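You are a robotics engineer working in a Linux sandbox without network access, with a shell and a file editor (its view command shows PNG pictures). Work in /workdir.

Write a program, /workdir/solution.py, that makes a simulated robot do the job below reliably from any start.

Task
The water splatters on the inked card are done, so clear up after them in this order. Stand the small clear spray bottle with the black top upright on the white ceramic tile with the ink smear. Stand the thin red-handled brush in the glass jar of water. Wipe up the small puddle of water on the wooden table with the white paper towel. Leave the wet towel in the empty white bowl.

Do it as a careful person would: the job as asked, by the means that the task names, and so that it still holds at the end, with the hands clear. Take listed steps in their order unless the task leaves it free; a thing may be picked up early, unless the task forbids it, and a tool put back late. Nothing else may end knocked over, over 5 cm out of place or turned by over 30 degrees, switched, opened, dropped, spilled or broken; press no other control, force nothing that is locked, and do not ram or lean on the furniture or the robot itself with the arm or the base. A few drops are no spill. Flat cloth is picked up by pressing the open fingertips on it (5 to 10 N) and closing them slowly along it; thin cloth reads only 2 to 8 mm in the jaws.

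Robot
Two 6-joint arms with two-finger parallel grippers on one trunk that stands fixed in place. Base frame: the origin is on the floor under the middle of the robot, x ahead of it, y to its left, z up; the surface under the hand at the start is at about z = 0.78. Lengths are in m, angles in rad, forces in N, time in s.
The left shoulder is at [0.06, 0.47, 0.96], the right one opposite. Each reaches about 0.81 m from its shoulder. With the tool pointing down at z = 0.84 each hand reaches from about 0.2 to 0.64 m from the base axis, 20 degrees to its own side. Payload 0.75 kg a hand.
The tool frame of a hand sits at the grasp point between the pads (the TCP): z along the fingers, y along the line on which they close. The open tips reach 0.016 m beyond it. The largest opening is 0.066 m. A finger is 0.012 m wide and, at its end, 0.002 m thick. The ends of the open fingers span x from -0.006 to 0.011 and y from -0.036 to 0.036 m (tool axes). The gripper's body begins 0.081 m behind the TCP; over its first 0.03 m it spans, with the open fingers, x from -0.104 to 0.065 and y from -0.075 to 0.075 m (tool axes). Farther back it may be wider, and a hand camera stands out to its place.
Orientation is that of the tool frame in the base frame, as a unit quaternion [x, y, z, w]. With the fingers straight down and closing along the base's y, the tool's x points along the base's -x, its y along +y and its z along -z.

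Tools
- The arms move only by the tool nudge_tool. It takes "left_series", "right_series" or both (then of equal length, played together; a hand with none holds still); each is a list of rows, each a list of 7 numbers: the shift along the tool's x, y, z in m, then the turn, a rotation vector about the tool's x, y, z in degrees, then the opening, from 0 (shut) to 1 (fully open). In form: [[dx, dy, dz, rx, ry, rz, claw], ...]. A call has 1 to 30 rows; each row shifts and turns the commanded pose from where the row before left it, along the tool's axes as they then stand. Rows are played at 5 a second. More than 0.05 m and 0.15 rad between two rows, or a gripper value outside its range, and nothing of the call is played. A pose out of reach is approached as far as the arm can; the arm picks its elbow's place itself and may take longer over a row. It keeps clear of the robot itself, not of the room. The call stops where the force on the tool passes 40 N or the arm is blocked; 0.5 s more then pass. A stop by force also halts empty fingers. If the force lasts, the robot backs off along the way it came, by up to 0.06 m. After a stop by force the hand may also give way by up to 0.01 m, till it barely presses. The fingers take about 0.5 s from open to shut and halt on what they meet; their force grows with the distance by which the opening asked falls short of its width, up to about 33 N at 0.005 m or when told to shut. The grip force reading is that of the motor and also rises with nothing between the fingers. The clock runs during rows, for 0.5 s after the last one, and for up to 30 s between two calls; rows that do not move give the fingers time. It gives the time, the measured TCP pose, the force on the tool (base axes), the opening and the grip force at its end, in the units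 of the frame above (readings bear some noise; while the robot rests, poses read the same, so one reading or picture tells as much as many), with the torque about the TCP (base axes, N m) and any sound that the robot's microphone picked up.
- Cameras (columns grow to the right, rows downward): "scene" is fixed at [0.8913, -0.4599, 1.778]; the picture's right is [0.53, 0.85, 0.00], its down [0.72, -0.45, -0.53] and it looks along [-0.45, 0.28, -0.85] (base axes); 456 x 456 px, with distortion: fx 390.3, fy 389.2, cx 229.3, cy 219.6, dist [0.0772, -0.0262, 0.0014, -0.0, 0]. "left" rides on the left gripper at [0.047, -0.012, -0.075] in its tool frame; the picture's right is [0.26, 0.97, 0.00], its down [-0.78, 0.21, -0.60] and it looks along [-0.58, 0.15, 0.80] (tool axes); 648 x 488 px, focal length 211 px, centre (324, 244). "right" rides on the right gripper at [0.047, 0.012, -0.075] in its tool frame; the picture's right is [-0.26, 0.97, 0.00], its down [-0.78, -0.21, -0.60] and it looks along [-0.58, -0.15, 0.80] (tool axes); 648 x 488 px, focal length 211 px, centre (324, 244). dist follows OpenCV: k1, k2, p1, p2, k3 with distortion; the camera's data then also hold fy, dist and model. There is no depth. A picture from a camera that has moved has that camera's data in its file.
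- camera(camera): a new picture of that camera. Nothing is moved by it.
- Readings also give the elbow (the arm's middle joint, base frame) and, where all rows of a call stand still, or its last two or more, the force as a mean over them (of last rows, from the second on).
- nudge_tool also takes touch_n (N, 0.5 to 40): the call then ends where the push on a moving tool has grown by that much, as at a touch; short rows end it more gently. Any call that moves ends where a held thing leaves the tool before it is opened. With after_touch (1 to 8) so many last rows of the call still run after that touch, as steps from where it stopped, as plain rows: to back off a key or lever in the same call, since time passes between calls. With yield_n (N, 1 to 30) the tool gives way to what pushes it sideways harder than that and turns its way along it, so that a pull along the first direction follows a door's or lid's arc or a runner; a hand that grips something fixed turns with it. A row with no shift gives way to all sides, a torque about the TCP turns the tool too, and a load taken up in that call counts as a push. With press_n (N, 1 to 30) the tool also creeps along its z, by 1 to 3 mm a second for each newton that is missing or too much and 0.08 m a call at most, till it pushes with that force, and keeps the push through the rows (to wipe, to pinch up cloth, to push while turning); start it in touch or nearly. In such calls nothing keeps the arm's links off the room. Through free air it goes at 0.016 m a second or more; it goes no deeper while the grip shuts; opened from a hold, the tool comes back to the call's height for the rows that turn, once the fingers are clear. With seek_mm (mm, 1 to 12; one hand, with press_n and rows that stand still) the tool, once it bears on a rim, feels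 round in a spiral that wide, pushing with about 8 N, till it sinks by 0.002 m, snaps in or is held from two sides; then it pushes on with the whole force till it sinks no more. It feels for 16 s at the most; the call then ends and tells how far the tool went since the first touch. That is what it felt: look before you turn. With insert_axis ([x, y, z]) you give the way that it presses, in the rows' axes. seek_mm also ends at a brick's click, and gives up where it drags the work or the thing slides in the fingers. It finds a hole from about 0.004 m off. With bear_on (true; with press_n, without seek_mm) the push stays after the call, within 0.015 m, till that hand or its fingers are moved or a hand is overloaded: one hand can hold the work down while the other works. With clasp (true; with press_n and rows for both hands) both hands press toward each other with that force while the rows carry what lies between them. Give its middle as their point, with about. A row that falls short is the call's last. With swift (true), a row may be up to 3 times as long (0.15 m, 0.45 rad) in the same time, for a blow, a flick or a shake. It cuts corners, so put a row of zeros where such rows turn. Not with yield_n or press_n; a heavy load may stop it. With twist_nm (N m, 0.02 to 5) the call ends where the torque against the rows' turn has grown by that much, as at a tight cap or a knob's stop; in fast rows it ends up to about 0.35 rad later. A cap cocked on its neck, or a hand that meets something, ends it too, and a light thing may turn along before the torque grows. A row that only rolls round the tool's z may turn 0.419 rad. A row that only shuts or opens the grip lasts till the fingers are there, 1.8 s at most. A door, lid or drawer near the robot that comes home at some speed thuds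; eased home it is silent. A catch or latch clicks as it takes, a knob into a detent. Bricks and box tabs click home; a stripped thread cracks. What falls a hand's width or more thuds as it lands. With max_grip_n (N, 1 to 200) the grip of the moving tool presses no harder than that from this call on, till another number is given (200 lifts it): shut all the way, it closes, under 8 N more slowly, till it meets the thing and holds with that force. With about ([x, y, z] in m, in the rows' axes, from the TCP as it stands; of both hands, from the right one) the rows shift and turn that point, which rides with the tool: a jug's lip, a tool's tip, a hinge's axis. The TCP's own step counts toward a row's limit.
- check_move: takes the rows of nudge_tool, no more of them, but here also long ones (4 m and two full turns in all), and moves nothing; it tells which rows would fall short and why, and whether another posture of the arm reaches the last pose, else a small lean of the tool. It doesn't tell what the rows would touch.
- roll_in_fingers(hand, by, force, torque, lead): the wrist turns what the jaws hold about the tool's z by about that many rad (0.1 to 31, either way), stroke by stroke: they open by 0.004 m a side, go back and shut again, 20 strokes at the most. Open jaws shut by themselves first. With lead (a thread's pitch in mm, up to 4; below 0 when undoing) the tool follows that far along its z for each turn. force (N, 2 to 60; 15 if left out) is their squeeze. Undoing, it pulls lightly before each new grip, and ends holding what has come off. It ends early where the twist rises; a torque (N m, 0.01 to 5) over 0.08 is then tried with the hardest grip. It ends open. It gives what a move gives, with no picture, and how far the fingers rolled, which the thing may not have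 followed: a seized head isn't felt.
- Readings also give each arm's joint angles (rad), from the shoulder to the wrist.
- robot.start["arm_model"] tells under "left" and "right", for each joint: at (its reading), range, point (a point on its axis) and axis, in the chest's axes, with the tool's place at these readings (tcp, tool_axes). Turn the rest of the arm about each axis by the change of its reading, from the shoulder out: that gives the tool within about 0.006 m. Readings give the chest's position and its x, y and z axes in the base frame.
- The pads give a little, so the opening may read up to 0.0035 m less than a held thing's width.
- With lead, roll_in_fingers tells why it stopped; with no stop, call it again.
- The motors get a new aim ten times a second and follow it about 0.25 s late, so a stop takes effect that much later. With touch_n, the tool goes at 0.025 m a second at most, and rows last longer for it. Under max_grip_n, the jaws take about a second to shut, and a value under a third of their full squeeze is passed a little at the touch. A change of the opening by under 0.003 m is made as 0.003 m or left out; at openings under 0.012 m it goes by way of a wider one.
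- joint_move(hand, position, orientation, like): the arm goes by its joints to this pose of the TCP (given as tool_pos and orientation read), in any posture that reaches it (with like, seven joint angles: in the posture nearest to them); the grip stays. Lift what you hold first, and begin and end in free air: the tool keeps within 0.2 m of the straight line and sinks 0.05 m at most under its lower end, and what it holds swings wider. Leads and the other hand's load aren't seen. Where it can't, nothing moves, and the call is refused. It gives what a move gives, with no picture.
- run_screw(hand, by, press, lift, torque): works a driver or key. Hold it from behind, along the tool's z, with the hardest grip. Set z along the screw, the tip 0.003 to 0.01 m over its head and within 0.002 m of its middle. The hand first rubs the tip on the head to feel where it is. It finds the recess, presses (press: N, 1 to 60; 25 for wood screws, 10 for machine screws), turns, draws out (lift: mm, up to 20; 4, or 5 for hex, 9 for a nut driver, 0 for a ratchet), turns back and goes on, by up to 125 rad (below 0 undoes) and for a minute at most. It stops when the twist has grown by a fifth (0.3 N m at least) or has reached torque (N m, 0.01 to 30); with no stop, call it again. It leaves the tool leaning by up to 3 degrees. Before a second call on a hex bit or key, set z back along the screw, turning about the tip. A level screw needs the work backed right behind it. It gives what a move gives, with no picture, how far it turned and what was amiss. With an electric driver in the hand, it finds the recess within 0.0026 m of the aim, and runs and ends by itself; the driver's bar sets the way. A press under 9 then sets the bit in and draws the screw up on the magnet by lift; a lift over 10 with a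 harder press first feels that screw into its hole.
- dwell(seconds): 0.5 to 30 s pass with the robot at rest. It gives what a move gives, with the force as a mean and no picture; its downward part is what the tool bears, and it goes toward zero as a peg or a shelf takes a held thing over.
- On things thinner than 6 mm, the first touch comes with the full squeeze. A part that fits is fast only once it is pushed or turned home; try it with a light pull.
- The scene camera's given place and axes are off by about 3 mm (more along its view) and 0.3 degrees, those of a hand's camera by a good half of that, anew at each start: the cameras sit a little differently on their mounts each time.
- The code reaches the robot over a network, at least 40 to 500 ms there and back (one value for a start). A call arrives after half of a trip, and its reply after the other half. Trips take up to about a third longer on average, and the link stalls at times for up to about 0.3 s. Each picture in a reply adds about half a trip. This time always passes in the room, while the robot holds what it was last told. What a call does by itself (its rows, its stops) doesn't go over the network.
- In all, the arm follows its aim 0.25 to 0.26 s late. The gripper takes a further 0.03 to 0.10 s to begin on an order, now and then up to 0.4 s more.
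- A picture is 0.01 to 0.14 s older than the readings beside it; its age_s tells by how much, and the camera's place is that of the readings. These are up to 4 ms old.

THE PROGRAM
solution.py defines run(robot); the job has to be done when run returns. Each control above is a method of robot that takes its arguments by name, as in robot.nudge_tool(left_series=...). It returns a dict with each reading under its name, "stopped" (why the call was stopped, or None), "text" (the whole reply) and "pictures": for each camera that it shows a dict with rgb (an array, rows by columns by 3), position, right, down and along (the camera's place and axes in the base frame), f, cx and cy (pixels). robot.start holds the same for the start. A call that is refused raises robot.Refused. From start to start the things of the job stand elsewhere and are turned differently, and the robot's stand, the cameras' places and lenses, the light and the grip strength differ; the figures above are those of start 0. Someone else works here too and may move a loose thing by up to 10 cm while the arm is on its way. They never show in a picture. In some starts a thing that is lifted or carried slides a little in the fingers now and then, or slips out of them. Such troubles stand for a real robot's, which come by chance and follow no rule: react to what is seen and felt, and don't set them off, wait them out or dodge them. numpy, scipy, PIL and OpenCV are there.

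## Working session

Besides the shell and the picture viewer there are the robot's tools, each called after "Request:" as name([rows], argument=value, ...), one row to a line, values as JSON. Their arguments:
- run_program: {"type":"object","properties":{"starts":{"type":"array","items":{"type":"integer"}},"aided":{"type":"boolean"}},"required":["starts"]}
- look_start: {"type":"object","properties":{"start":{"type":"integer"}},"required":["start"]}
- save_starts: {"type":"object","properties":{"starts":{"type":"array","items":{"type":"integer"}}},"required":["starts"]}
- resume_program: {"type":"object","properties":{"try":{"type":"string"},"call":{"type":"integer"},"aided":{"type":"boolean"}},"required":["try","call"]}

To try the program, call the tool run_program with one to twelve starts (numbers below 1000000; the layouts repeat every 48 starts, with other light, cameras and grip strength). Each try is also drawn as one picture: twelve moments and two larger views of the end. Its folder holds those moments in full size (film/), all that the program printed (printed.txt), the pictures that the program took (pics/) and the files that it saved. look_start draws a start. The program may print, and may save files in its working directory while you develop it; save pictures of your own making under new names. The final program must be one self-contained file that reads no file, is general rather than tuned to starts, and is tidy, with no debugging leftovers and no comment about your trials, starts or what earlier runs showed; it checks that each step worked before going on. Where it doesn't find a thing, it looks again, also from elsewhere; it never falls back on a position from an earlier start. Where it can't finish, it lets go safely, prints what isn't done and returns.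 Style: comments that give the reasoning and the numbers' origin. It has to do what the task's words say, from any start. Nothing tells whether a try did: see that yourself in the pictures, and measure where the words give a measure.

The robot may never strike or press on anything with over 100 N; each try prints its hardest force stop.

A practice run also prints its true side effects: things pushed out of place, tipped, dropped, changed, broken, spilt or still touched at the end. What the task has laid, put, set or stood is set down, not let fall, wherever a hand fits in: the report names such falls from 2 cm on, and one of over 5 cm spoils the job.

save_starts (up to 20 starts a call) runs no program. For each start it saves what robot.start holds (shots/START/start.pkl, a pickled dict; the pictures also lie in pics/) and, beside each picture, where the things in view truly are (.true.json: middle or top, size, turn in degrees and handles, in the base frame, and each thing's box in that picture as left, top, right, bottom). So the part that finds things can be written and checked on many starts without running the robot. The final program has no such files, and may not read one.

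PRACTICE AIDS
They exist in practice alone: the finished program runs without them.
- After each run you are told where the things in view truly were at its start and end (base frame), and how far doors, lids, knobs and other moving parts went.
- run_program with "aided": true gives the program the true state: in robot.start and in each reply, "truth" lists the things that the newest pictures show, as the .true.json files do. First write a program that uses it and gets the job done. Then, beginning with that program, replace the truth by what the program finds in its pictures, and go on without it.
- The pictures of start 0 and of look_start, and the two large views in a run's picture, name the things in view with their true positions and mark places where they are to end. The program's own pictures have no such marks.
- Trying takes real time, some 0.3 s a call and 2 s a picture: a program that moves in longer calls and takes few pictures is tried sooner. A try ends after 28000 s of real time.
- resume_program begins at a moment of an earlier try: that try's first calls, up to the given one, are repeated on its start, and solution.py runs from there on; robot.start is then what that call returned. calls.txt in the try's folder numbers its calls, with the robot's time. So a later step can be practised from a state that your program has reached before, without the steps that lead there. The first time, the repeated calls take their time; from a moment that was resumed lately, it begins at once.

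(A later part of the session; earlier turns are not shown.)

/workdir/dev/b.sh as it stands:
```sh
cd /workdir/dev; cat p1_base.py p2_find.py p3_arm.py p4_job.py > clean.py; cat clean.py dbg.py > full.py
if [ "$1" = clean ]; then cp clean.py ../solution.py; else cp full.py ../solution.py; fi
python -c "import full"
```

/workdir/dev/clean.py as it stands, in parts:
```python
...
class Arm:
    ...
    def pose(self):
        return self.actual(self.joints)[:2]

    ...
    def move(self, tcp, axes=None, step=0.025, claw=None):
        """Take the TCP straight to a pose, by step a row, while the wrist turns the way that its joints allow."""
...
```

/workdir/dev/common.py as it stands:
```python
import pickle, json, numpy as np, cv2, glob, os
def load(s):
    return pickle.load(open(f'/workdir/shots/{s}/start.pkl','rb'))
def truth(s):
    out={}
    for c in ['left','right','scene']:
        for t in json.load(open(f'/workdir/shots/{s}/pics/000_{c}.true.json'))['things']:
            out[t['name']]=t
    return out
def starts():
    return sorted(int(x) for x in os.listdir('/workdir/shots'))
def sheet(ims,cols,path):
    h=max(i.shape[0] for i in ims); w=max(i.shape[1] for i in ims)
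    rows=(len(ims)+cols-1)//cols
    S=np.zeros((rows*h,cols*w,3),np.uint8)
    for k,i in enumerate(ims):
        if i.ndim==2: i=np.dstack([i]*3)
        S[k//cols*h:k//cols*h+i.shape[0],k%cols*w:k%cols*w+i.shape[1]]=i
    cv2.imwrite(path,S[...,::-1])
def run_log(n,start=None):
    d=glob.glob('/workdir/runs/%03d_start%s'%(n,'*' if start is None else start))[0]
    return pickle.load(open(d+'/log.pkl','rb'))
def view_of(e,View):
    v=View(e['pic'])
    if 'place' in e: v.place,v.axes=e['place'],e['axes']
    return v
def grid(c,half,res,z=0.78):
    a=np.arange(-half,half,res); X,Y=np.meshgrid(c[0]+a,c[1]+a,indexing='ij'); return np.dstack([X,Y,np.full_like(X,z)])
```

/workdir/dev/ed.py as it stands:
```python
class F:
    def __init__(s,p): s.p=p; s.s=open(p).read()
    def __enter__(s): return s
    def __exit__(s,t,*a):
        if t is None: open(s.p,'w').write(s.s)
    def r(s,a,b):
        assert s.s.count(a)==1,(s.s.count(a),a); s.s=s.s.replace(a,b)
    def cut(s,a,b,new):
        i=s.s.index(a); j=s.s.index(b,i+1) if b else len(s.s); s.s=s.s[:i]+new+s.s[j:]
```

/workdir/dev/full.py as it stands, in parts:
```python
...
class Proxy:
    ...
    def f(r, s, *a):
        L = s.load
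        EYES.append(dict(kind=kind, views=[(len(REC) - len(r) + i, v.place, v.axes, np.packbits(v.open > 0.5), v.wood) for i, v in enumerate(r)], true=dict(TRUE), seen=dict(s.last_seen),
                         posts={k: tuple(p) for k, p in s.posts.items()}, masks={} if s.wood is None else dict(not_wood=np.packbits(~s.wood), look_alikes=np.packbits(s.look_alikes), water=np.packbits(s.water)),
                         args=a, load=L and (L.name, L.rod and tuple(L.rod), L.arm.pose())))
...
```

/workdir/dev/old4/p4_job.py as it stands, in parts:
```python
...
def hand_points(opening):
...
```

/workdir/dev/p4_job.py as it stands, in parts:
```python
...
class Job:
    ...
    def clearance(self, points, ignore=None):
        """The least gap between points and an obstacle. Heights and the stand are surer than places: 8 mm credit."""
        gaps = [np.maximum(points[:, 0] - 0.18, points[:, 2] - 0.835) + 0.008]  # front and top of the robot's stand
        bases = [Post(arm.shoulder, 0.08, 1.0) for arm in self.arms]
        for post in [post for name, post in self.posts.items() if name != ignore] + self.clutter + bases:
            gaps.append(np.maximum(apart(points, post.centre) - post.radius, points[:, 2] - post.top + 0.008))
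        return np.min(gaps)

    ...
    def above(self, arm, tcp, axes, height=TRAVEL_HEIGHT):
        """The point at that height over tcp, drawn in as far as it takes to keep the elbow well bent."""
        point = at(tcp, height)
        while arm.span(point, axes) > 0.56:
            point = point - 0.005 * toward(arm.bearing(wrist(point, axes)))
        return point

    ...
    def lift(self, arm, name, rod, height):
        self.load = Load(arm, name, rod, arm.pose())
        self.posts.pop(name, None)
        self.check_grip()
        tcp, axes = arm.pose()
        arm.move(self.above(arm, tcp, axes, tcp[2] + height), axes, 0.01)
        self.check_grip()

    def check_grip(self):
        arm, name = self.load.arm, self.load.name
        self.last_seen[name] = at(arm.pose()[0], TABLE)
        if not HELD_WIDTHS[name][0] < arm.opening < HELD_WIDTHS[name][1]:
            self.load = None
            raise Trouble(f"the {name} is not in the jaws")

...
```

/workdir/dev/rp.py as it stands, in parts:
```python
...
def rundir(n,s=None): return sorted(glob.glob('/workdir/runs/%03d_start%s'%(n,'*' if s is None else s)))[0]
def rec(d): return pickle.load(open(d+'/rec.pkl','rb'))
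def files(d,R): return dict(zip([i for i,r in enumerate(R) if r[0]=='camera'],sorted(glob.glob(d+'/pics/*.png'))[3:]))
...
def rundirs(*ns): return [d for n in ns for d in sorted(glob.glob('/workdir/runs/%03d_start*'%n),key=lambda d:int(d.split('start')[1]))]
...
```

Request:
run_program(starts=[178,147,148,150,151,153,154,156,157,159,160,162])

```text
start 178: the program ran to its end; ended at 391 s after 182 calls; force stops 0; side effects: none; picture: runs/024_start178/film.png
truly, at the start (base frame, m): mister bottle middle [0.42, -0.2, 0.831], turned -90.0 degrees; palette tile middle [0.65, -0.289, 0.783], turned -132.0 degrees; round brush middle [0.31, -0.406, 0.784], turned -128.0 degrees; water jar middle [0.426, -0.343, 0.823], turned 59.0 degrees; paper towel middle [0.62, -0.104, 0.784], its own corners [[0.525, -0.026, 0.785], [0.512, -0.163, 0.784], [0.716, -0.183, 0.785], [0.729, -0.046, 0.787]], 100% lying open; water dish middle [0.336, 0.265, 0.803], turned -45.0 degrees; spray button middle [0.42, -0.2, 0.904], slid to -0.0 (shut 0.0, open 0.006); spray top middle [0.42, -0.2, 0.843], turned -90.0 degrees; card offcut middle [0.566, 0.237, 0.783], its own corners [[0.578, 0.281, 0.783], [0.522, 0.225, 0.783], [0.554, 0.193, 0.783], [0.61, 0.25, 0.783]], 100% lying open
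truly, at the end (base frame, m): mister bottle middle [0.641, -0.282, 0.838], turned -87.0 degrees; palette tile middle [0.65, -0.289, 0.783], turned -132.0 degrees; round brush middle [0.429, -0.325, 0.859], turned -102.0 degrees; water jar middle [0.426, -0.343, 0.823], turned 59.0 degrees; paper towel middle [0.328, 0.263, 0.796], its own corners [[0.284, 0.258, 0.807], [0.365, 0.237, 0.786], [0.394, 0.256, 0.785], [0.351, 0.294, 0.831]], 23% lying open; water dish middle [0.336, 0.265, 0.803], turned -45.0 degrees
truly, parts that move: spray button slides from 0 (shut) to 6 (open) mm: -0 at the start, -0 to -0 on the way, -0 at the end; heat tool switch slides from 0 (shut) to 12 (open) mm: 0 at the start, 0 to 0 on the way, 0 at the end; embossing press lever turns from -18 (shut) to 0 (open) degrees: -18 at the start, -18 to -18 on the way, -18 at the end

start 147: the program ran to its end; ended at 417 s after 178 calls; force stops 0; side effects: none; picture: runs/024_start147/film.png
truly, at the start (base frame, m): mister bottle middle [0.42, -0.2, 0.831], turned -90.0 degrees; palette tile middle [0.679, -0.286, 0.783], turned 91.0 degrees; round brush middle [0.276, -0.379, 0.784], turned 77.0 degrees; water jar middle [0.43, -0.382, 0.823], turned 11.0 degrees; paper towel middle [0.62, -0.104, 0.784], its own corners [[0.525, -0.026, 0.785], [0.512, -0.163, 0.784], [0.716, -0.183, 0.785], [0.729, -0.046, 0.787]], 100% lying open; water dish middle [0.363, 0.287, 0.803], turned 169.0 degrees; spray button middle [0.42, -0.2, 0.904], slid to -0.0 (shut 0.0, open 0.006); spray top middle [0.42, -0.2, 0.843], turned -90.0 degrees; heat tool switch middle [0.65, -0.43, 0.834], slid to 0.0 (shut 0.0, open 0.012); heat tool middle [0.687, -0.43, 0.805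], turned -90.0 degrees; card offcut middle [0.566, 0.237, 0.783], its own corners [[0.578, 0.281, 0.783], [0.522, 0.225, 0.783], [0.554, 0.193, 0.783], [0.61, 0.25, 0.783]], 100% lying open
truly, at the end (base frame, m): mister bottle middle [0.677, -0.28, 0.838], turned -98.0 degrees; palette tile middle [0.679, -0.286, 0.783], turned 91.0 degrees; round brush middle [0.445, -0.371, 0.859], turned -143.0 degrees; water jar middle [0.43, -0.382, 0.823], turned 11.0 degrees; paper towel middle [0.359, 0.293, 0.796], its own corners [[0.298, 0.294, 0.806], [0.365, 0.226, 0.8], [0.425, 0.295, 0.79], [0.366, 0.357, 0.815]], 32% lying open; water dish middle [0.363, 0.287, 0.803], turned 169.0 degrees
truly, parts that move: spray button slides from 0 (shut) to 6 (open) mm: -0 at the start, -0 to -0 on the way, -0 at the end; heat tool switch slides from 0 (shut) to 12 (open) mm: 0 at the start, 0 to 0 on the way, 0 at the end; embossing press lever turns from -18 (shut) to 0 (open) degrees: -18 at the start, -18 to -18 on the way, -18 at the end

start 148: the program ran to its end; ended at 346 s after 169 calls; force stops 0; side effects: none; picture: runs/024_start148/film.png
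truly, at the start (base frame, m): mister bottle middle [0.42, 0.0, 0.831], turned -90.0 degrees; palette tile middle [0.671, -0.101, 0.783], turned 149.0 degrees; round brush middle [0.221, -0.312, 0.784], turned -92.0 degrees; water jar middle [0.476, -0.149, 0.823], turned 116.0 degrees; paper towel middle [0.62, 0.096, 0.784], its own corners [[0.525, 0.174, 0.785], [0.512, 0.037, 0.784], [0.716, 0.017, 0.785], [0.729, 0.154, 0.787]], 100% lying open; water dish middle [0.355, 0.509, 0.803], turned 66.0 degrees; spray button middle [0.42, 0.0, 0.904], slid to -0.0 (shut 0.0, open 0.006); spray top middle [0.42, 0.0, 0.843], turned -90.0 degrees
truly, at the end (base frame, m): mister bottle middle [0.661, -0.1, 0.838], turned -87.0 degrees; palette tile middle [0.671, -0.101, 0.783], turned 149.0 degrees; round brush middle [0.494, -0.154, 0.859], turned 167.0 degrees; water jar middle [0.476, -0.149, 0.823], turned 116.0 degrees; paper towel middle [0.353, 0.49, 0.799], its own corners [[0.313, 0.445, 0.835], [0.411, 0.482, 0.785], [0.372, 0.567, 0.8], [0.335, 0.481, 0.792]], 24% lying open; water dish middle [0.355, 0.509, 0.803], turned 66.0 degrees
truly, parts that move: spray button slides from 0 (shut) to 6 (open) mm: -0 at the start, -0 to -0 on the way, -0 at the end; heat tool switch slides from 0 (shut) to 12 (open) mm: 0 at the start, 0 to 0 on the way, 0 at the end; embossing press lever turns from -18 (shut) to 0 (open) degrees: -18 at the start, -18 to -18 on the way, -18 at the end

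start 150: the program ran to its end; ended at 379 s after 166 calls; force stops 0; side effects: none; picture: runs/024_start150/film.png
truly, at the start (base frame, m): mister bottle middle [0.42, 0.1, 0.831], turned -90.0 degrees; palette tile middle [0.571, 0.012, 0.783], turned -160.0 degrees; round brush middle [0.318, -0.12, 0.784], turned 166.0 degrees; water jar middle [0.43, -0.029, 0.823], turned 171.0 degrees; paper towel middle [0.62, 0.196, 0.784], its own corners [[0.525, 0.274, 0.785], [0.512, 0.137, 0.784], [0.716, 0.117, 0.785], [0.729, 0.254, 0.787]], 100% lying open; water dish middle [0.402, 0.455, 0.803], turned -2.0 degrees; spray button middle [0.42, 0.1, 0.904], slid to -0.0 (shut 0.0, open 0.006); spray top middle [0.42, 0.1, 0.843], turned -90.0 degrees; heat tool switch middle [0.65, -0.13, 0.834], slid to 0.0 (shut 0.0, open 0.012)
truly, at the end (base frame, m): mister bottle middle [0.556, 0.016, 0.838], turned -63.0 degrees; palette tile middle [0.571, 0.012, 0.783], turned -160.0 degrees; round brush middle [0.447, -0.021, 0.859], turned -151.0 degrees; water jar middle [0.43, -0.029, 0.823], turned 171.0 degrees; paper towel middle [0.402, 0.447, 0.804], its own corners [[0.321, 0.428, 0.84], [0.436, 0.409, 0.785], [0.472, 0.468, 0.822], [0.374, 0.48, 0.785]], 24% lying open; water dish middle [0.402, 0.455, 0.803], turned -2.0 degrees
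truly, parts that move: spray button slides from 0 (shut) to 6 (open) mm: -0 at the start, -0 to -0 on the way, -0 at the end; heat tool switch slides from 0 (shut) to 12 (open) mm: 0 at the start, 0 to 0 on the way, 0 at the end; embossing press lever turns from -18 (shut) to 0 (open) degrees: -18 at the start, -18 to -18 on the way, -18 at the end

start 151: the program ran to its end; ended at 412 s after 166 calls; force stops 0; side effects: none; picture: runs/024_start151/film.png
truly, at the start (base frame, m): mister bottle middle [0.42, 0.0, 0.831], turned -90.0 degrees; palette tile middle [0.676, -0.112, 0.783], turned 173.0 degrees; round brush middle [0.319, -0.306, 0.784], turned 42.0 degrees; water jar middle [0.34, -0.112, 0.823], turned -6.0 degrees; paper towel middle [0.62, 0.096, 0.784], its own corners [[0.525, 0.174, 0.785], [0.512, 0.037, 0.784], [0.716, 0.017, 0.785], [0.729, 0.154, 0.787]], 100% lying open; water dish middle [0.386, 0.412, 0.803], turned 82.0 degrees; spray button middle [0.42, 0.0, 0.904], slid to -0.0 (shut 0.0, open 0.006); spray top middle [0.42, 0.0, 0.843], turned -90.0 degrees
truly, at the end (base frame, m): mister bottle middle [0.671, -0.106, 0.838], turned -53.0 degrees; palette tile middle [0.676, -0.112, 0.783], turned 173.0 degrees; round brush middle [0.332, -0.095, 0.859], turned -70.0 degrees; water jar middle [0.34, -0.112, 0.823], turned -6.0 degrees; paper towel middle [0.386, 0.412, 0.799], its own corners [[0.361, 0.345, 0.825], [0.413, 0.396, 0.788], [0.427, 0.455, 0.787], [0.371, 0.472, 0.786]], 32% lying open; water dish middle [0.386, 0.412, 0.803], turned 82.0 degrees
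truly, parts that move: spray button slides from 0 (shut) to 6 (open) mm: -0 at the start, -0 to -0 on the way, -0 at the end; heat tool switch slides from 0 (shut) to 12 (open) mm: 0 at the start, 0 to 0 on the way, 0 at the end; embossing press lever turns from -18 (shut) to 0 (open) degrees: -18 at the start, -18 to -18 on the way, -18 at the end

start 153: the program ran to its end; ended at 367 s after 171 calls; force stops 0; side effects: none; picture: runs/024_start153/film.png
truly, at the start (base frame, m): mister bottle middle [0.42, 0.05, 0.831], turned -90.0 degrees; palette tile middle [0.619, -0.048, 0.783], turned -83.0 degrees; round brush middle [0.384, -0.24, 0.784], turned 126.0 degrees; water jar middle [0.352, -0.015, 0.823], turned -89.0 degrees; paper towel middle [0.62, 0.146, 0.784], its own corners [[0.525, 0.224, 0.785], [0.512, 0.087, 0.784], [0.716, 0.068, 0.785], [0.729, 0.205, 0.787]], 100% lying open; water dish middle [0.324, 0.553, 0.803], turned -128.0 degrees; spray button middle [0.42, 0.05, 0.904], slid to -0.0 (shut 0.0, open 0.006); spray top middle [0.42, 0.05, 0.843], turned -90.0 degrees
truly, at the end (base frame, m): mister bottle middle [0.608, -0.046, 0.838], turned -48.0 degrees; palette tile middle [0.619, -0.048, 0.783], turned -83.0 degrees; round brush middle [0.366, -0.002, 0.859], turned -149.0 degrees; water jar middle [0.352, -0.015, 0.823], turned -89.0 degrees; paper towel middle [0.328, 0.545, 0.798], its own corners [[0.358, 0.499, 0.785], [0.359, 0.546, 0.837], [0.342, 0.615, 0.797], [0.308, 0.531, 0.789]], 25% lying open; water dish middle [0.324, 0.553, 0.803], turned -128.0 degrees
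truly, parts that move: spray button slides from 0 (shut) to 6 (open) mm: -0 at the start, -0 to -0 on the way, -0 at the end; heat tool switch slides from 0 (shut) to 12 (open) mm: 0 at the start, 0 to 0 on the way, 0 at the end; embossing press lever turns from -18 (shut) to 0 (open) degrees: -18 at the start, -18 to -18 on the way, -18 at the end

start 154: the program ran to its end; ended at 812 s after 384 calls; force stops 0; side effects: round brush on the floor; picture: runs/024_start154/film.png
truly, at the start (base frame, m): mister bottle middle [0.42, 0.0, 0.831], turned -90.0 degrees; palette tile middle [0.655, -0.088, 0.783], turned 97.0 degrees; round brush middle [0.215, -0.172, 0.784], turned -91.0 degrees; water jar middle [0.387, -0.106, 0.823], turned -97.0 degrees; paper towel middle [0.62, 0.096, 0.784], its own corners [[0.525, 0.174, 0.785], [0.512, 0.037, 0.784], [0.716, 0.018, 0.785], [0.729, 0.155, 0.787]], 100% lying open; water dish middle [0.361, 0.373, 0.803], turned 28.0 degrees; spray button middle [0.42, 0.0, 0.904], slid to -0.0 (shut 0.0, open 0.006); spray top middle [0.42, 0.0, 0.843], turned -90.0 degrees
truly, at the end (base frame, m): mister bottle middle [0.657, -0.084, 0.838], turned -55.0 degrees; palette tile middle [0.655, -0.088, 0.783], turned 97.0 degrees; water jar middle [0.387, -0.106, 0.823], turned -97.0 degrees; paper towel middle [0.62, 0.096, 0.784], its own corners [[0.525, 0.174, 0.785], [0.512, 0.037, 0.784], [0.716, 0.018, 0.785], [0.729, 0.155, 0.787]], 100% lying open; water dish middle [0.361, 0.373, 0.803], turned 28.0 degrees
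truly, parts that move: spray button slides from 0 (shut) to 6 (open) mm: -0 at the start, -0 to -0 on the way, -0 at the end; heat tool switch slides from 0 (shut) to 12 (open) mm: 0 at the start, 0 to 0 on the way, 0 at the end; embossing press lever turns from -18 (shut) to 0 (open) degrees: -18 at the start, -18 to -18 on the way, -18 at the end

start 156: the program ran to its end; ended at 408 s after 201 calls; force stops 0; side effects: none; picture: runs/024_start156/film.png
truly, at the start (base frame, m): mister bottle middle [0.42, 0.0, 0.831], turned -90.0 degrees; palette tile middle [0.728, -0.101, 0.783], turned 51.0 degrees; round brush middle [0.43, -0.347, 0.784], turned -61.0 degrees; water jar middle [0.375, -0.108, 0.823], turned -75.0 degrees; paper towel middle [0.62, 0.096, 0.784], its own corners [[0.525, 0.174, 0.785], [0.512, 0.037, 0.784], [0.716, 0.018, 0.785], [0.729, 0.155, 0.787]], 100% lying open; water dish middle [0.297, 0.463, 0.803], turned -74.0 degrees; spray button middle [0.42, 0.0, 0.904], slid to -0.0 (shut 0.0, open 0.006); spray top middle [0.42, 0.0, 0.843], turned -90.0 degrees; heat tool switch middle [0.65, -0.23, 0.834], slid to 0.0 (shut 0.0, open 0.012); heat tool middle [0.687, -0.23, 0.805], turned -90.0 degrees
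truly, at the end (base frame, m): mister bottle middle [0.721, -0.094, 0.838], turned -45.0 degrees; palette tile middle [0.728, -0.101, 0.783], turned 51.0 degrees; round brush middle [0.378, -0.089, 0.859], turned -109.0 degrees; water jar middle [0.375, -0.108, 0.823], turned -75.0 degrees; paper towel middle [0.292, 0.466, 0.794], its own corners [[0.347, 0.481, 0.793], [0.233, 0.477, 0.804], [0.256, 0.417, 0.785], [0.286, 0.439, 0.805]], 24% lying open; water dish middle [0.297, 0.463, 0.803], turned -74.0 degrees
truly, parts that move: spray button slides from 0 (shut) to 6 (open) mm: -0 at the start, -0 to -0 on the way, -0 at the end; heat tool switch slides from 0 (shut) to 12 (open) mm: 0 at the start, 0 to 0 on the way, 0 at the end; embossing press lever turns from -18 (shut) to 0 (open) degrees: -18 at the start, -18 to -18 on the way, -18 at the end

start 157: the program ran to its end; ended at 390 s after 166 calls; force stops 0; side effects: none; picture: runs/024_start157/film.png
truly, at the start (base frame, m): mister bottle middle [0.42, 0.0, 0.831], turned -90.0 degrees; palette tile middle [0.614, -0.095, 0.783], turned -11.0 degrees; round brush middle [0.282, -0.21, 0.784], turned 156.0 degrees; water jar middle [0.38, -0.073, 0.823], turned -104.0 degrees; paper towel middle [0.62, 0.096, 0.784], its own corners [[0.525, 0.174, 0.785], [0.512, 0.037, 0.784], [0.716, 0.017, 0.785], [0.729, 0.154, 0.787]], 100% lying open; water dish middle [0.311, 0.458, 0.803], turned 102.0 degrees; spray button middle [0.42, 0.0, 0.904], slid to -0.0 (shut 0.0, open 0.006); spray top middle [0.42, 0.0, 0.843], turned -90.0 degrees
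truly, at the end (base frame, m): mister bottle middle [0.593, -0.097, 0.838], turned -108.0 degrees; palette tile middle [0.614, -0.095, 0.783], turned -11.0 degrees; round brush middle [0.396, -0.064, 0.859], turned -152.0 degrees; water jar middle [0.38, -0.073, 0.823], turned -104.0 degrees; paper towel middle [0.305, 0.449, 0.798], its own corners [[0.348, 0.496, 0.793], [0.262, 0.443, 0.795], [0.283, 0.401, 0.785], [0.317, 0.417, 0.814]], 25% lying open; water dish middle [0.311, 0.458, 0.803], turned 102.0 degrees
truly, parts that move: spray button slides from 0 (shut) to 6 (open) mm: -0 at the start, -0 to -0 on the way, -0 at the end; heat tool switch slides from 0 (shut) to 12 (open) mm: 0 at the start, 0 to 0 on the way, 0 at the end; embossing press lever turns from -18 (shut) to 0 (open) degrees: -18 at the start, -18 to -18 on the way, -18 at the end

start 159: the program ran to its end; ended at 385 s after 179 calls; force stops 0; side effects: none; picture: runs/024_start159/film.png
truly, at the start (base frame, m): mister bottle middle [0.42, -0.2, 0.831], turned -90.0 degrees; palette tile middle [0.696, -0.281, 0.783], turned -54.0 degrees; round brush middle [0.364, -0.47, 0.784], turned -59.0 degrees; water jar middle [0.448, -0.299, 0.823], turned -65.0 degrees; paper towel middle [0.62, -0.104, 0.784], its own corners [[0.525, -0.026, 0.785], [0.512, -0.163, 0.784], [0.716, -0.183, 0.785], [0.729, -0.046, 0.787]], 100% lying open; water dish middle [0.393, 0.329, 0.803], turned -68.0 degrees; spray button middle [0.42, -0.2, 0.904], slid to -0.0 (shut 0.0, open 0.006); spray top middle [0.42, -0.2, 0.843], turned -90.0 degrees; card offcut middle [0.566, 0.237, 0.783], its own corners [[0.578, 0.281, 0.783], [0.522, 0.225, 0.783], [0.554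, 0.193, 0.783], [0.61, 0.25, 0.783]], 100% lying open
truly, at the end (base frame, m): mister bottle middle [0.692, -0.276, 0.838], turned -51.0 degrees; palette tile middle [0.696, -0.281, 0.783], turned -54.0 degrees; round brush middle [0.455, -0.281, 0.859], turned -120.0 degrees; water jar middle [0.448, -0.299, 0.823], turned -65.0 degrees; paper towel middle [0.395, 0.33, 0.794], its own corners [[0.332, 0.326, 0.786], [0.371, 0.291, 0.785], [0.461, 0.34, 0.808], [0.427, 0.378, 0.804]], 34% lying open; water dish middle [0.393, 0.329, 0.803], turned -68.0 degrees
truly, parts that move: spray button slides from 0 (shut) to 6 (open) mm: -0 at the start, -0 to -0 on the way, -0 at the end; heat tool switch slides from 0 (shut) to 12 (open) mm: 0 at the start, 0 to 0 on the way, 0 at the end; embossing press lever turns from -18 (shut) to 0 (open) degrees: -18 at the start, -18 to -18 on the way, -18 at the end

start 160: the program ran to its end; ended at 374 s after 167 calls; force stops 0; side effects: none; picture: runs/024_start160/film.png
truly, at the start (base frame, m): mister bottle middle [0.42, -0.05, 0.831], turned -90.0 degrees; palette tile middle [0.631, -0.147, 0.783], turned 153.0 degrees; round brush middle [0.27, -0.269, 0.784], turned -42.0 degrees; water jar middle [0.457, -0.226, 0.823], turned 8.0 degrees; paper towel middle [0.62, 0.046, 0.784], its own corners [[0.525, 0.124, 0.785], [0.512, -0.013, 0.784], [0.716, -0.032, 0.785], [0.729, 0.105, 0.787]], 100% lying open; water dish middle [0.324, 0.332, 0.803], turned 173.0 degrees; spray button middle [0.42, -0.05, 0.904], slid to -0.0 (shut 0.0, open 0.006); spray top middle [0.42, -0.05, 0.843], turned -90.0 degrees; heat tool switch middle [0.65, -0.28, 0.834], slid to 0.0 (shut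 0.0, open 0.012); heat tool middle [0.687, -0.28, 0.805], turned -90.0 degrees
truly, at the end (base frame, m): mister bottle middle [0.62, -0.141, 0.838], turned -97.0 degrees; palette tile middle [0.631, -0.147, 0.783], turned 153.0 degrees; round brush middle [0.462, -0.208, 0.859], turned -107.0 degrees; water jar middle [0.457, -0.226, 0.823], turned 8.0 degrees; paper towel middle [0.318, 0.327, 0.799], its own corners [[0.266, 0.305, 0.794], [0.343, 0.3, 0.787], [0.341, 0.369, 0.828], [0.274, 0.344, 0.785]], 21% lying open; water dish middle [0.324, 0.332, 0.803], turned 173.0 degrees
truly, parts that move: spray button slides from 0 (shut) to 6 (open) mm: -0 at the start, -0 to -0 on the way, -0 at the end; heat tool switch slides from 0 (shut) to 12 (open) mm: 0 at the start, 0 to 0 on the way, 0 at the end; embossing press lever turns from -18 (shut) to 0 (open) degrees: -18 at the start, -18 to -18 on the way, -18 at the end

start 162: the program ran to its end; ended at 363 s after 171 calls; force stops 0; side effects: none; picture: runs/024_start162/film.png
truly, at the start (base frame, m): mister bottle middle [0.42, 0.0, 0.831], turned -90.0 degrees; palette tile middle [0.6, -0.116, 0.783], turned 29.0 degrees; round brush middle [0.325, -0.171, 0.784], turned -71.0 degrees; water jar middle [0.458, -0.099, 0.823], turned 105.0 degrees; paper towel middle [0.62, 0.096, 0.784], its own corners [[0.525, 0.174, 0.785], [0.512, 0.037, 0.784], [0.716, 0.017, 0.785], [0.729, 0.154, 0.787]], 100% lying open; water dish middle [0.337, 0.49, 0.803], turned -153.0 degrees; spray button middle [0.42, 0.0, 0.904], slid to -0.0 (shut 0.0, open 0.006); spray top middle [0.42, 0.0, 0.843], turned -90.0 degrees; card offcut middle [0.566, 0.437, 0.783], its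 own corners [[0.579, 0.481, 0.783], [0.522, 0.425, 0.783], [0.554, 0.393, 0.783], [0.61, 0.45, 0.783]], 100% lying open; ink pad lid middle [0.59, 0.518, 0.8], turned 73.0 degrees; ink pad middle [0.59, 0.518, 0.792], turned 73.0 degrees; heat tool switch middle [0.65, -0.23, 0.834], slid to 0.0 (shut 0.0, open 0.012); inked card middle [0.721, 0.309, 0.784], its own corners [[0.641, 0.346, 0.785], [0.664, 0.241, 0.786], [0.801, 0.271, 0.786], [0.778, 0.377, 0.785]], 100% lying open; craft sheet middle [0.721, 0.306, 0.783], its own corners [[0.541, 0.385, 0.783], [0.574, 0.175, 0.784], [0.901, 0.226, 0.783], [0.868, 0.437, 0.783]], 100% lying open; grid mat middle [0.742, 0.315, 0.781], turned -90.0 degrees; ink pad lid middle [0.676, 0.533, 0.8], turned 10.0 degrees
truly, at the end (base frame, m): mister bottle middle [0.597, -0.111, 0.838], turned -23.0 degrees; palette tile middle [0.6, -0.116, 0.783], turned 29.0 degrees; round brush middle [0.475, -0.091, 0.859], turned -163.0 degrees; water jar middle [0.458, -0.099, 0.823], turned 105.0 degrees; paper towel middle [0.325, 0.485, 0.802], its own corners [[0.317, 0.439, 0.785], [0.341, 0.495, 0.787], [0.299, 0.54, 0.791], [0.265, 0.486, 0.822]], 25% lying open; water dish middle [0.337, 0.49, 0.803], turned -153.0 degrees
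truly, parts that move: spray button slides from 0 (shut) to 6 (open) mm: -0 at the start, -0 to -0 on the way, -0 at the end; heat tool switch slides from 0 (shut) to 12 (open) mm: 0 at the start, 0 to 0 on the way, 0 at the end; embossing press lever turns from -18 (shut) to 0 (open) degrees: -18 at the start, -18 to -18 on the way, -18 at the end
```

```bash
cd /workdir/dev; for d in ../runs/024_*; do echo ${d##*start} $(grep -E "Trouble|Not done|Traceback" $d/printed.txt | cut -c1-70 | sort | uniq -c | tr '\n' '|'); done; n=$(grep -n "note brush" ../runs/024_start154/printed.txt | sed -n 2p | cut -d: -f1); sed -n "$((n-2)),$((n+48))p" ../runs/024_start154/printed.txt | grep -v faults | sed 's/q\[[^]]*\]//' | tr -s ' ' | cut -c1-150
```

```text
147 1 Trouble: the brush is no longer where it was|
148
150
151
153
154 1 Not done: leave the towel in the bowl| 1 Not done: see that the bottle still stands on the tile| 1 Not done: see that the brush still stands in the jar| 1 Not done: stand the brush in the jar| 1 Not done: wipe up the puddle| 8 Trouble: cannot find the brush| 1 Trouble: stopped in row 6 (right hand): the held thing left the tool; |
156 1 Trouble: stopped in row 2 (left hand): the held thing left the tool; t| 1 Trouble: stopped in row 8 (left hand): the held thing left the tool; t|
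157
159
160
162
178
 #54 note jar True 0.575 [ 0.388 -0.108 0.78 ] 
 #54 note brush True 0.915 [ 0.217 -0.175 0.78 ] [0.013 1. 0. ] 
#55 128s r move [ 0.244 -0.118 1.02 ] err [0 1 0] 0.5 lean 24 F[ -9 -15 -6] o0.0257
#56 130s r move [ 0.244 -0.118 0.874] err [ 0 -4 0] 0.4 lean 24 F[2 3 5] o0.0257
 #57 refind brush 1.08 c [ 0.218 -0.172 0.784] foot [ 0.216 -0.258 0.784] d [1. 3. 0.] ang 0.2 tilt 90 
#58 132s r move [ 0.224 -0.139 0.831] err [-2 5 1] 0.5 lean 24 F[4 3 4] o0.0257
#59 133s r move [ 0.224 -0.139 0.831] err [ 0 -1 -3] 0.4 lean 24 F[ 6 11 -3] o0.0257
 #60 refind brush 1.08 c [ 0.218 -0.175 0.784] foot [ 0.216 -0.261 0.784] d [ 0. -3. 0.] ang 0.0 tilt 90 
#61 134s r move [ 0.224 -0.142 0.807] err [ 0 -1 -1] 0.2 lean 24 F[1 3 5] o0.0257
 #62 refind brush 0.96 c [ 0.218 -0.17 0.784] foot [ 0.216 -0.256 0.784] d [-0. 5. 0.] ang 0.2 tilt 90 
#63 136s r jaws (0.21, 2) {} [ 0.225 -0.144 0.804] F[3 5 4] o0.0137
#64 138s r jaws (0.21, 4) {'press': 3} [ 0.225 -0.144 0.799] F[1 0 5] o0.0137
#65 139s r jaws (0.21, 4) {'press': 3} [ 0.225 -0.143 0.797] F[ 1 1 10] o0.0135
#66 141s r jaws (0.21, 4) {'press': 3} [ 0.225 -0.143 0.797] F[1 1 8] o0.0134
#67 143s r jaws (0.0, 1) {'press': 3, 'max_grip_n': 200} [ 0.226 -0.143 0.796] F[ 5 6 11] o0.0068
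#68 144s r move [ 0.226 -0.143 0.856] err [ 1 0 -2] 0.3 lean 24 F[-1 -2 -8] o0.0066
#69 147s r move [ 0.227 -0.143 1.02 ] err [ -1 -1 -44] lean 24 F[-1 -4 -3] o0.0000
Trouble: stopped in row 6 (right hand): the held thing left the tool; the commanded pose is now the measured one
#70 148s l jaws (1.0, 2) {} [0.169 0.275 1.037] F[-1 -1 0] o0.0660
#71 149s r jaws (0.0, 2) {} [ 0.226 -0.144 0.976] F[-2 -3 -1] o0.0000
#72 151s r move [ 0.24 -0.129 1.022] err [ 0 -1 -10] 1.5 lean 26 F[-10 -15 -6] o0.0000
#73 153s r move [ 0.199 -0.198 1.02 ] err [ 1 -1 1] 0.8 lean 18 F[ 6 10 4] o0.0660
 #75 note jar True 0.574 [ 0.39 -0.108 0.78 ] 
 #75 note brush False 0.063 [ 0.226 -0.144 0.78 ] [-0.507 -0.294 0.81 ] 
#76 158s r move [ 0.28 -0.225 1.02 ] err [-2 0 -3] 0.4 lean 17 F[-6 -7 -5] o0.0660
 #78 note jar True 0.662 [ 0.388 -0.108 0.78 ] 
 #78 note brush False 0.041 [ 0.226 -0.144 0.78 ] [ 0.166 -0.562 0.81 ] 
#79 164s r move [ 0.291 -0.053 1.02 ] err [-1 -1 1] 0.3 lean 17 F[ -7 -13 -5] o0.0660
 #81 note jar True 0.657 [ 0.39 -0.108 0.78 ] 
 #81 note brush False 0.045 [ 0.226 -0.144 0.78 ] [-0.436 0.029 0.899] 
#82 170s r move [ 0.302 -0.368 1.02 ] err [ 0 2 -4] 1.1 lean 8 F[10 5 4] o0.0660
 #84 note brush False 0.068 [ 0.226 -0.144 0.78 ] [-0.521 -0.267 0.81 ] 
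#85 176s r move [ 0.498 -0.211 1.02 ] err [ 0 -6 -1] 1.1 lean 16 F[-14 -9 -6] o0.0660
 #87 note brush False 0.068 [ 0.226 -0.144 0.78 ] [-0.539 -0.189 0.821] 
#88 183s r move [ 0.17 -0.27 1.04] err [ 2 1 -4] 1.0 lean 1 F[5 9 4] o0.0660
#89 185s l move [0.28 0.225 1.02 ] err [ 3 -4 -2] 0.7 lean 17 F[-8 7 -5] o0.0660
 #91 note jar True 0.580 [ 0.39 -0.108 0.78 ] 
 #91 note brush False 0.132 [ 0.226 -0.144 0.78 ] [-0.603 0.634 0.484] 
#92 190s l move [0.17 0.27 1.04] err [1 0 0] 0.7 lean 1 F[ 7 -11 4] o0.0660
#93 193s r move [ 0.471 -0.076 1.02 ] err [1 2 0] 0.6 lean 28 F[-14 -11 -5] o0.0660
 #95 note jar True 0.596 [ 0.388 -0.108 0.78 ] 
 #95 note brush False 0.068 [ 0.226 -0.144 0.78 ] [ 0.317 -0.493 0.81 ] 
#96 200s r move [ 0.491 -0.373 1.02 ] err [-4 2 -4] 1.0 lean 17 F[15 4 2] o0.0660
```

```bash
cd /workdir/dev; python - <<'E'
from rp import *
d=rundir(24,154); R=rec(d)
for i in (68,69,70,71): print(i,{k:v for k,v in R[i][2].items() if k in('clock','right_opening','right_gripper_force','sound','sounds')}, [l for l in R[i][2]['text'].split('\n') if 'sound' in l or 'thud' in l])
F=files(d,R); ims=[cv2.resize(cv2.imread(F[i])[...,::-1],(486,366)) for i in (53,62,74,77)]
sheet(ims,2,'a.png')
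# every natural loss of a held thing
for d in rundirs(*range(1,17),21,24):
    try: R=rec(d)
    except Exception: continue
    for i,r in enumerate(R):
        s=r[2].get('stopped')
        if s and 'left the tool' in s:
            side='left' if 'left hand' in s else 'right'
            j=i-1
            while j>0 and not (R[j][1].get('max_grip_n')): j-=1
            print(d[-12:],i,s[11:17],'grasp#',j,'dt %.1f'%(r[2]['clock']-R[j][2]['clock']),'open %.4f'%R[j][2][side+'_opening'],'->%.4f'%r[2][side+'_opening'],'moved',np.round(np.array(r[2][side+'_tool_pos'])-R[j][2][side+'_tool_pos'],2))
E
```

```text
68 {'clock': 144.4, 'right_opening': 0.0066, 'right_gripper_force': 27.1} []
69 {'clock': 146.7, 'right_opening': 0.0, 'right_gripper_force': 19.3} ['heard: thud, thud']
70 {'clock': 147.9, 'right_opening': 0.0, 'right_gripper_force': 19.6} []
71 {'clock': 148.9, 'right_opening': 0.0, 'right_gripper_force': 19.1} []
s/014_start8 64 row 4  grasp# 62 dt 4.2 open 0.0073 ->0.0000 moved [-0.01  0.01  0.15]
/014_start21 81 row 4  grasp# 30 dt 98.0 open 0.0660 ->0.0000 moved [ 0.08  0.1  -0.23]
/016_start11 136 row 4  grasp# 119 dt 33.8 open 0.0018 ->0.0388 moved [-0.2   0.07 -0.  ]
024_start154 69 row 6  grasp# 67 dt 4.1 open 0.0068 ->0.0000 moved [ 0.   -0.    0.18]
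024_start156 120 row 2  grasp# 103 dt 33.3 open 0.0020 ->0.0527 moved [-0.2   0.06 -0.  ]
024_start156 138 row 8  grasp# 120 dt 28.2 open 0.0527 ->0.0120 moved [ 0. -0. -0.]
```

View /workdir/dev/a.png

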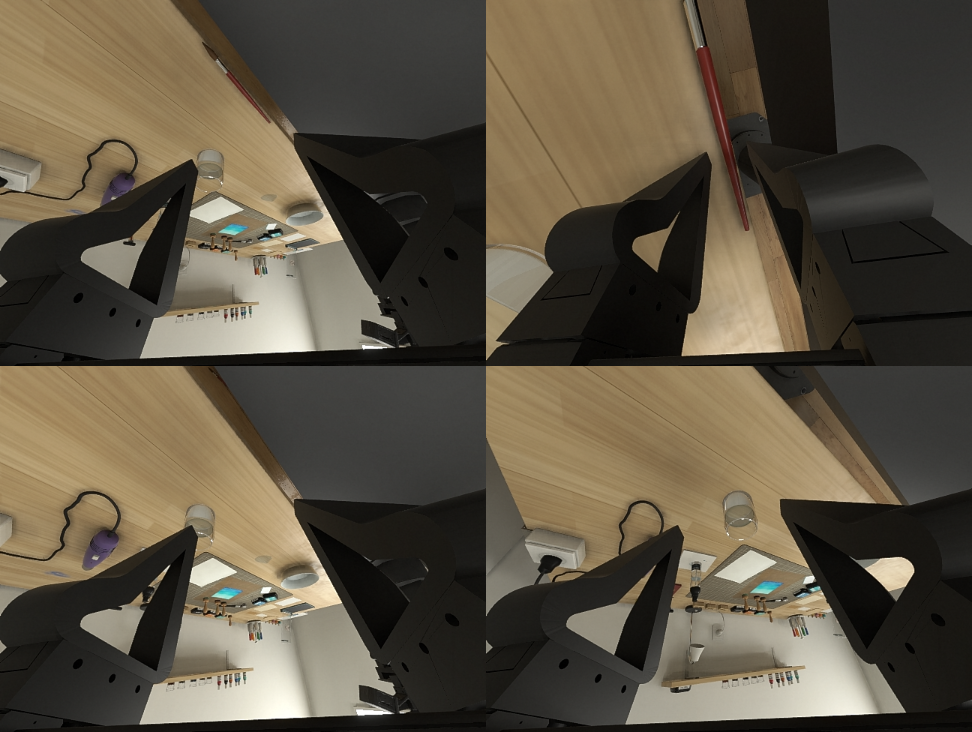

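```bash
cd /workdir/dev; python - <<'E'
from rp import *
for d in rundirs(14,16,24):
    R=rec(d)
    for j,r in enumerate(R):
        if r[1].get('max_grip_n')==200 and r[1].get('press_n')==3:
            side='left' if 'left_series' in r[1] else 'right'; o=[]
            for q in R[j:]:
                if side+'_series' in q[1]:
                    if q[1][side+'_series'][-1][6]>0: break
                    o.append(q[2][side+'_opening']*1e3)
            print(d[-12:].replace('start',''),'F%.0f'%r[2][side+'_gripper_force'],' '.join('%.1f'%x for x in o[:3]+o[-1:]),end=' ; ')
E
echo; sed -n 58,72p ../runs/020_start97/calls.txt | tr '\n' ';'; grep -n "def lift" -A9 p4_job.py
```

```text
s/014_7 F4 7.4 7.7 7.7 7.7 ; s/014_8 F6 7.3 7.3 0.0 0.0 ; s/014_8 F33 6.5 6.5 6.5 6.5 ; s/014_9 F33 6.9 6.9 6.6 6.4 ; /014_10 F4 7.2 7.6 7.6 7.6 ; /014_11 F5 7.4 7.4 7.4 7.4 ; /014_12 F24 6.7 6.7 6.7 6.7 ; /014_13 F22 6.7 6.7 6.7 6.7 ; /014_14 F6 7.6 7.2 7.2 7.2 ; /014_15 F4 7.6 7.6 7.6 7.6 ; /014_16 F5 7.3 7.3 7.3 7.3 ; /014_21 F14 0.0 0.0 0.0 ; /014_21 F12 0.0 0.0 0.0 ; /014_21 F4 7.3 7.5 7.5 7.5 ; /014_23 F6 7.3 7.3 7.3 7.3 ; /016_11 F23 6.8 6.8 6.8 6.7 ; /016_29 F24 6.7 6.7 6.7 6.7 ; /016_30 F22 7.2 7.2 7.2 7.2 ; /016_31 F30 6.6 6.6 6.6 6.6 ; /016_32 F30 6.6 6.6 6.6 6.6 ; /016_33 F27 7.0 7.0 7.0 7.0 ; /016_34 F27 7.0 7.0 7.0 7.0 ; /016_37 F27 6.6 6.6 6.6 6.6 ; /016_39 F33 6.5 6.5 6.5 6.5 ; /016_40 F33 6.5 6.5 6.5 6.5 ; /016_41 F33 6.6 6.6 6.6 6.6 ; /016_44 F24 6.8 6.8 6.8 6.8 ; 024_147 F28 6.6 6.6 6.6 6.6 ; 024_148 F22 6.7 6.7 6.7 6.7 ; 024_150 F27 6.7 6.7 6.7 6.7 ; 024_151 F32 6.5 6.5 6.5 6.5 ; 024_153 F34 7.0 7.0 7.0 7.0 ; 024_154 F27 6.8 6.6 0.0 0.0 ; 024_156 F33 6.5 6.5 6.5 6.5 ; 024_157 F26 7.0 7.0 7.0 7.0 ; 024_159 F32 6.5 6.5 6.5 6.5 ; 024_160 F33 6.5 6.5 6.5 6.5 ; 024_162 F33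 6.5 6.5 6.5 6.5 ; 024_178 F24 7.2 7.2 7.2 7.2 ; 
58 123.2 s camera;59 130.8 s nudge_tool;60 132.7 s nudge_tool;61 132.9 s camera;62 135.6 s nudge_tool;63 135.7 s camera;64 137.2 s nudge_tool;65 138.1 s nudge_tool;66 138.3 s camera;67 139.8 s nudge_tool;68 141.4 s nudge_tool;69 143.1 s nudge_tool;70 144.4 s nudge_tool;71 145.6 s nudge_tool;72 146.7 s nudge_tool;284:    def lift(self, arm, name, rod, height):
285-        self.load = Load(arm, name, rod, arm.pose())
286-        self.posts.pop(name, None)
287-        self.check_grip()
288-        tcp, axes = arm.pose()
289-        arm.move(self.above(arm, tcp, axes, tcp[2] + height), axes, 0.01)
290-        self.check_grip()
291-
292-    def check_grip(self):
293-        arm, name = self.load.arm, self.load.name
```

```bash
cd /workdir/dev; python - <<'E'
from ed import F
with F('p4_job.py') as f:
    f.r("    def lift(self, arm, name, rod, height):\n","    def lift(self, arm, name, rod, height, inward=0.0):\n")
    f.r("arm.move(self.above(arm, tcp, axes, tcp[2] + height), axes, 0.01)\n        self.check_grip()","arm.move(self.above(arm, tcp + [inward, 0, 0], axes, tcp[2] + height), axes, 0.01)\n        self.check_grip()")
    f.r('''    def pick_brush(self, brush):
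''','''    def way_in(self, arm, brush, height):
        """How far to draw the brush in as it rises, so that it is carried over the table and not along its edge."""
        tcp, axes = arm.pose()
        body = brush.foot + np.outer(np.linspace(0, 0.172, 9), brush.axis)
        points = np.vstack([body, tcp + hand_points(arm.opening) @ axes.T])
        for inward in np.arange(0.3 - body[:, 0].min(), 0, -0.02):  # to half its length from the edge at x = 0.21
            if min(self.clearance(points + [part * inward, 0, part * height]) for part in (0.4, 0.7, 1)) > 0.025:
                return inward
        return 0.0

    def pick_brush(self, brush):
''')
    f.r('''self.lift(arm, "brush", held, 0.06)''','''self.lift(arm, "brush", held, 0.06, self.way_in(arm, brush, 0.06))''')
E
awk 'length>120{print FILENAME": "FNR}' p?_*.py; sh b.sh; for s in 157 150; do grep -E "note tile|note bottle|refind bottle" ../runs/024_start$s/printed.txt | tr -s ' ' | cut -c1-130; echo; done
```

```text
 #18 note bottle True 0.797 [ 0.422 -0.001 0.78 ] [0. 0. 1.] 
 #18 note tile True 0.863 [ 0.613 -0.093 0.78 ] 
 #21 note tile True 0.875 [ 0.613 -0.093 0.78 ] 
 #21 note bottle True 0.860 [ 0.423 -0. 0.78 ] [0. 0. 1.] 
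 #24 refind bottle 0.93 c [0.427 0.002 0.831] foot [0.427 0.002 0.779] d [ 4. 2. -4.] ang 0.0 tilt 0 
 #27 refind bottle 0.96 c [0.427 0.001 0.829] foot [0.427 0.001 0.777] d [ 0. -1. -2.] ang 0.0 tilt 0 
 #29 refind bottle 0.90 c [0.427 0.001 0.831] foot [0.427 0.001 0.779] d [0. 0. 2.] ang 0.0 tilt 0 
 #36 note tile True 0.856 [ 0.61 -0.09 0.78] 
 #36 refind bottle 0.83 c [ 0.612 -0.092 0.867] foot [ 0.62 -0.087 0.817] d [6. 6. 0.] ang 10.7 tilt 11 
 #40 refind bottle 0.83 c [ 0.604 -0.088 0.858] foot [ 0.608 -0.086 0.807] d [-1. 2. 1.] ang 5.3 tilt 6 
 #50 note tile True 0.830 [ 0.613 -0.093 0.78 ] 
 #50 note bottle True 0.725 [ 0.595 -0.096 0.78 ] [0. 0. 1.] 
 #162 note tile True 0.831 [ 0.613 -0.093 0.78 ] 
 #162 note bottle True 0.748 [ 0.599 -0.093 0.78 ] [0. 0. 1.] 

 #18 note bottle True 0.791 [0.414 0.107 0.78 ] [0. 0. 1.] 
 #18 note tile True 0.820 [0.56 0.02 0.78] 
 #22 note tile True 0.884 [0.563 0.022 0.78 ] 
 #22 note bottle True 0.865 [0.414 0.109 0.78 ] [0. 0. 1.] 
 #25 refind bottle 0.87 c [0.42 0.094 0.833] foot [0.42 0.094 0.782] d [ 6. -14. -1.] ang 0.0 tilt 0 
 #27 refind bottle 0.86 c [0.415 0.11 0.834] foot [0.415 0.11 0.783] d [-5. 16. 1.] ang 0.0 tilt 0 
 #29 refind bottle 0.86 c [0.42 0.098 0.835] foot [0.42 0.098 0.783] d [ 6. -12. 0.] ang 0.0 tilt 0 
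 #37 note tile True 0.851 [0.56 0.02 0.78] 
 #37 refind bottle 0.81 c [0.565 0.025 0.863] foot [0.568 0.022 0.812] d [ 7. -3. -1.] ang 6.0 tilt 5 
 #41 note tile True 0.855 [0.56 0.02 0.78] 
 #41 refind bottle 0.80 c [0.563 0.021 0.858] foot [0.566 0.018 0.806] d [ 4. -1. -2.] ang 4.5 tilt 5 
 #51 note tile True 0.877 [0.563 0.022 0.78 ] 
 #51 note bottle True 0.732 [0.55 0.024 0.78 ] [0. 0. 1.] 
 #161 note tile True 0.873 [0.563 0.022 0.78 ] 
 #161 note bottle True 0.713 [0.55 0.024 0.78 ] [0. 0. 1.] 
```

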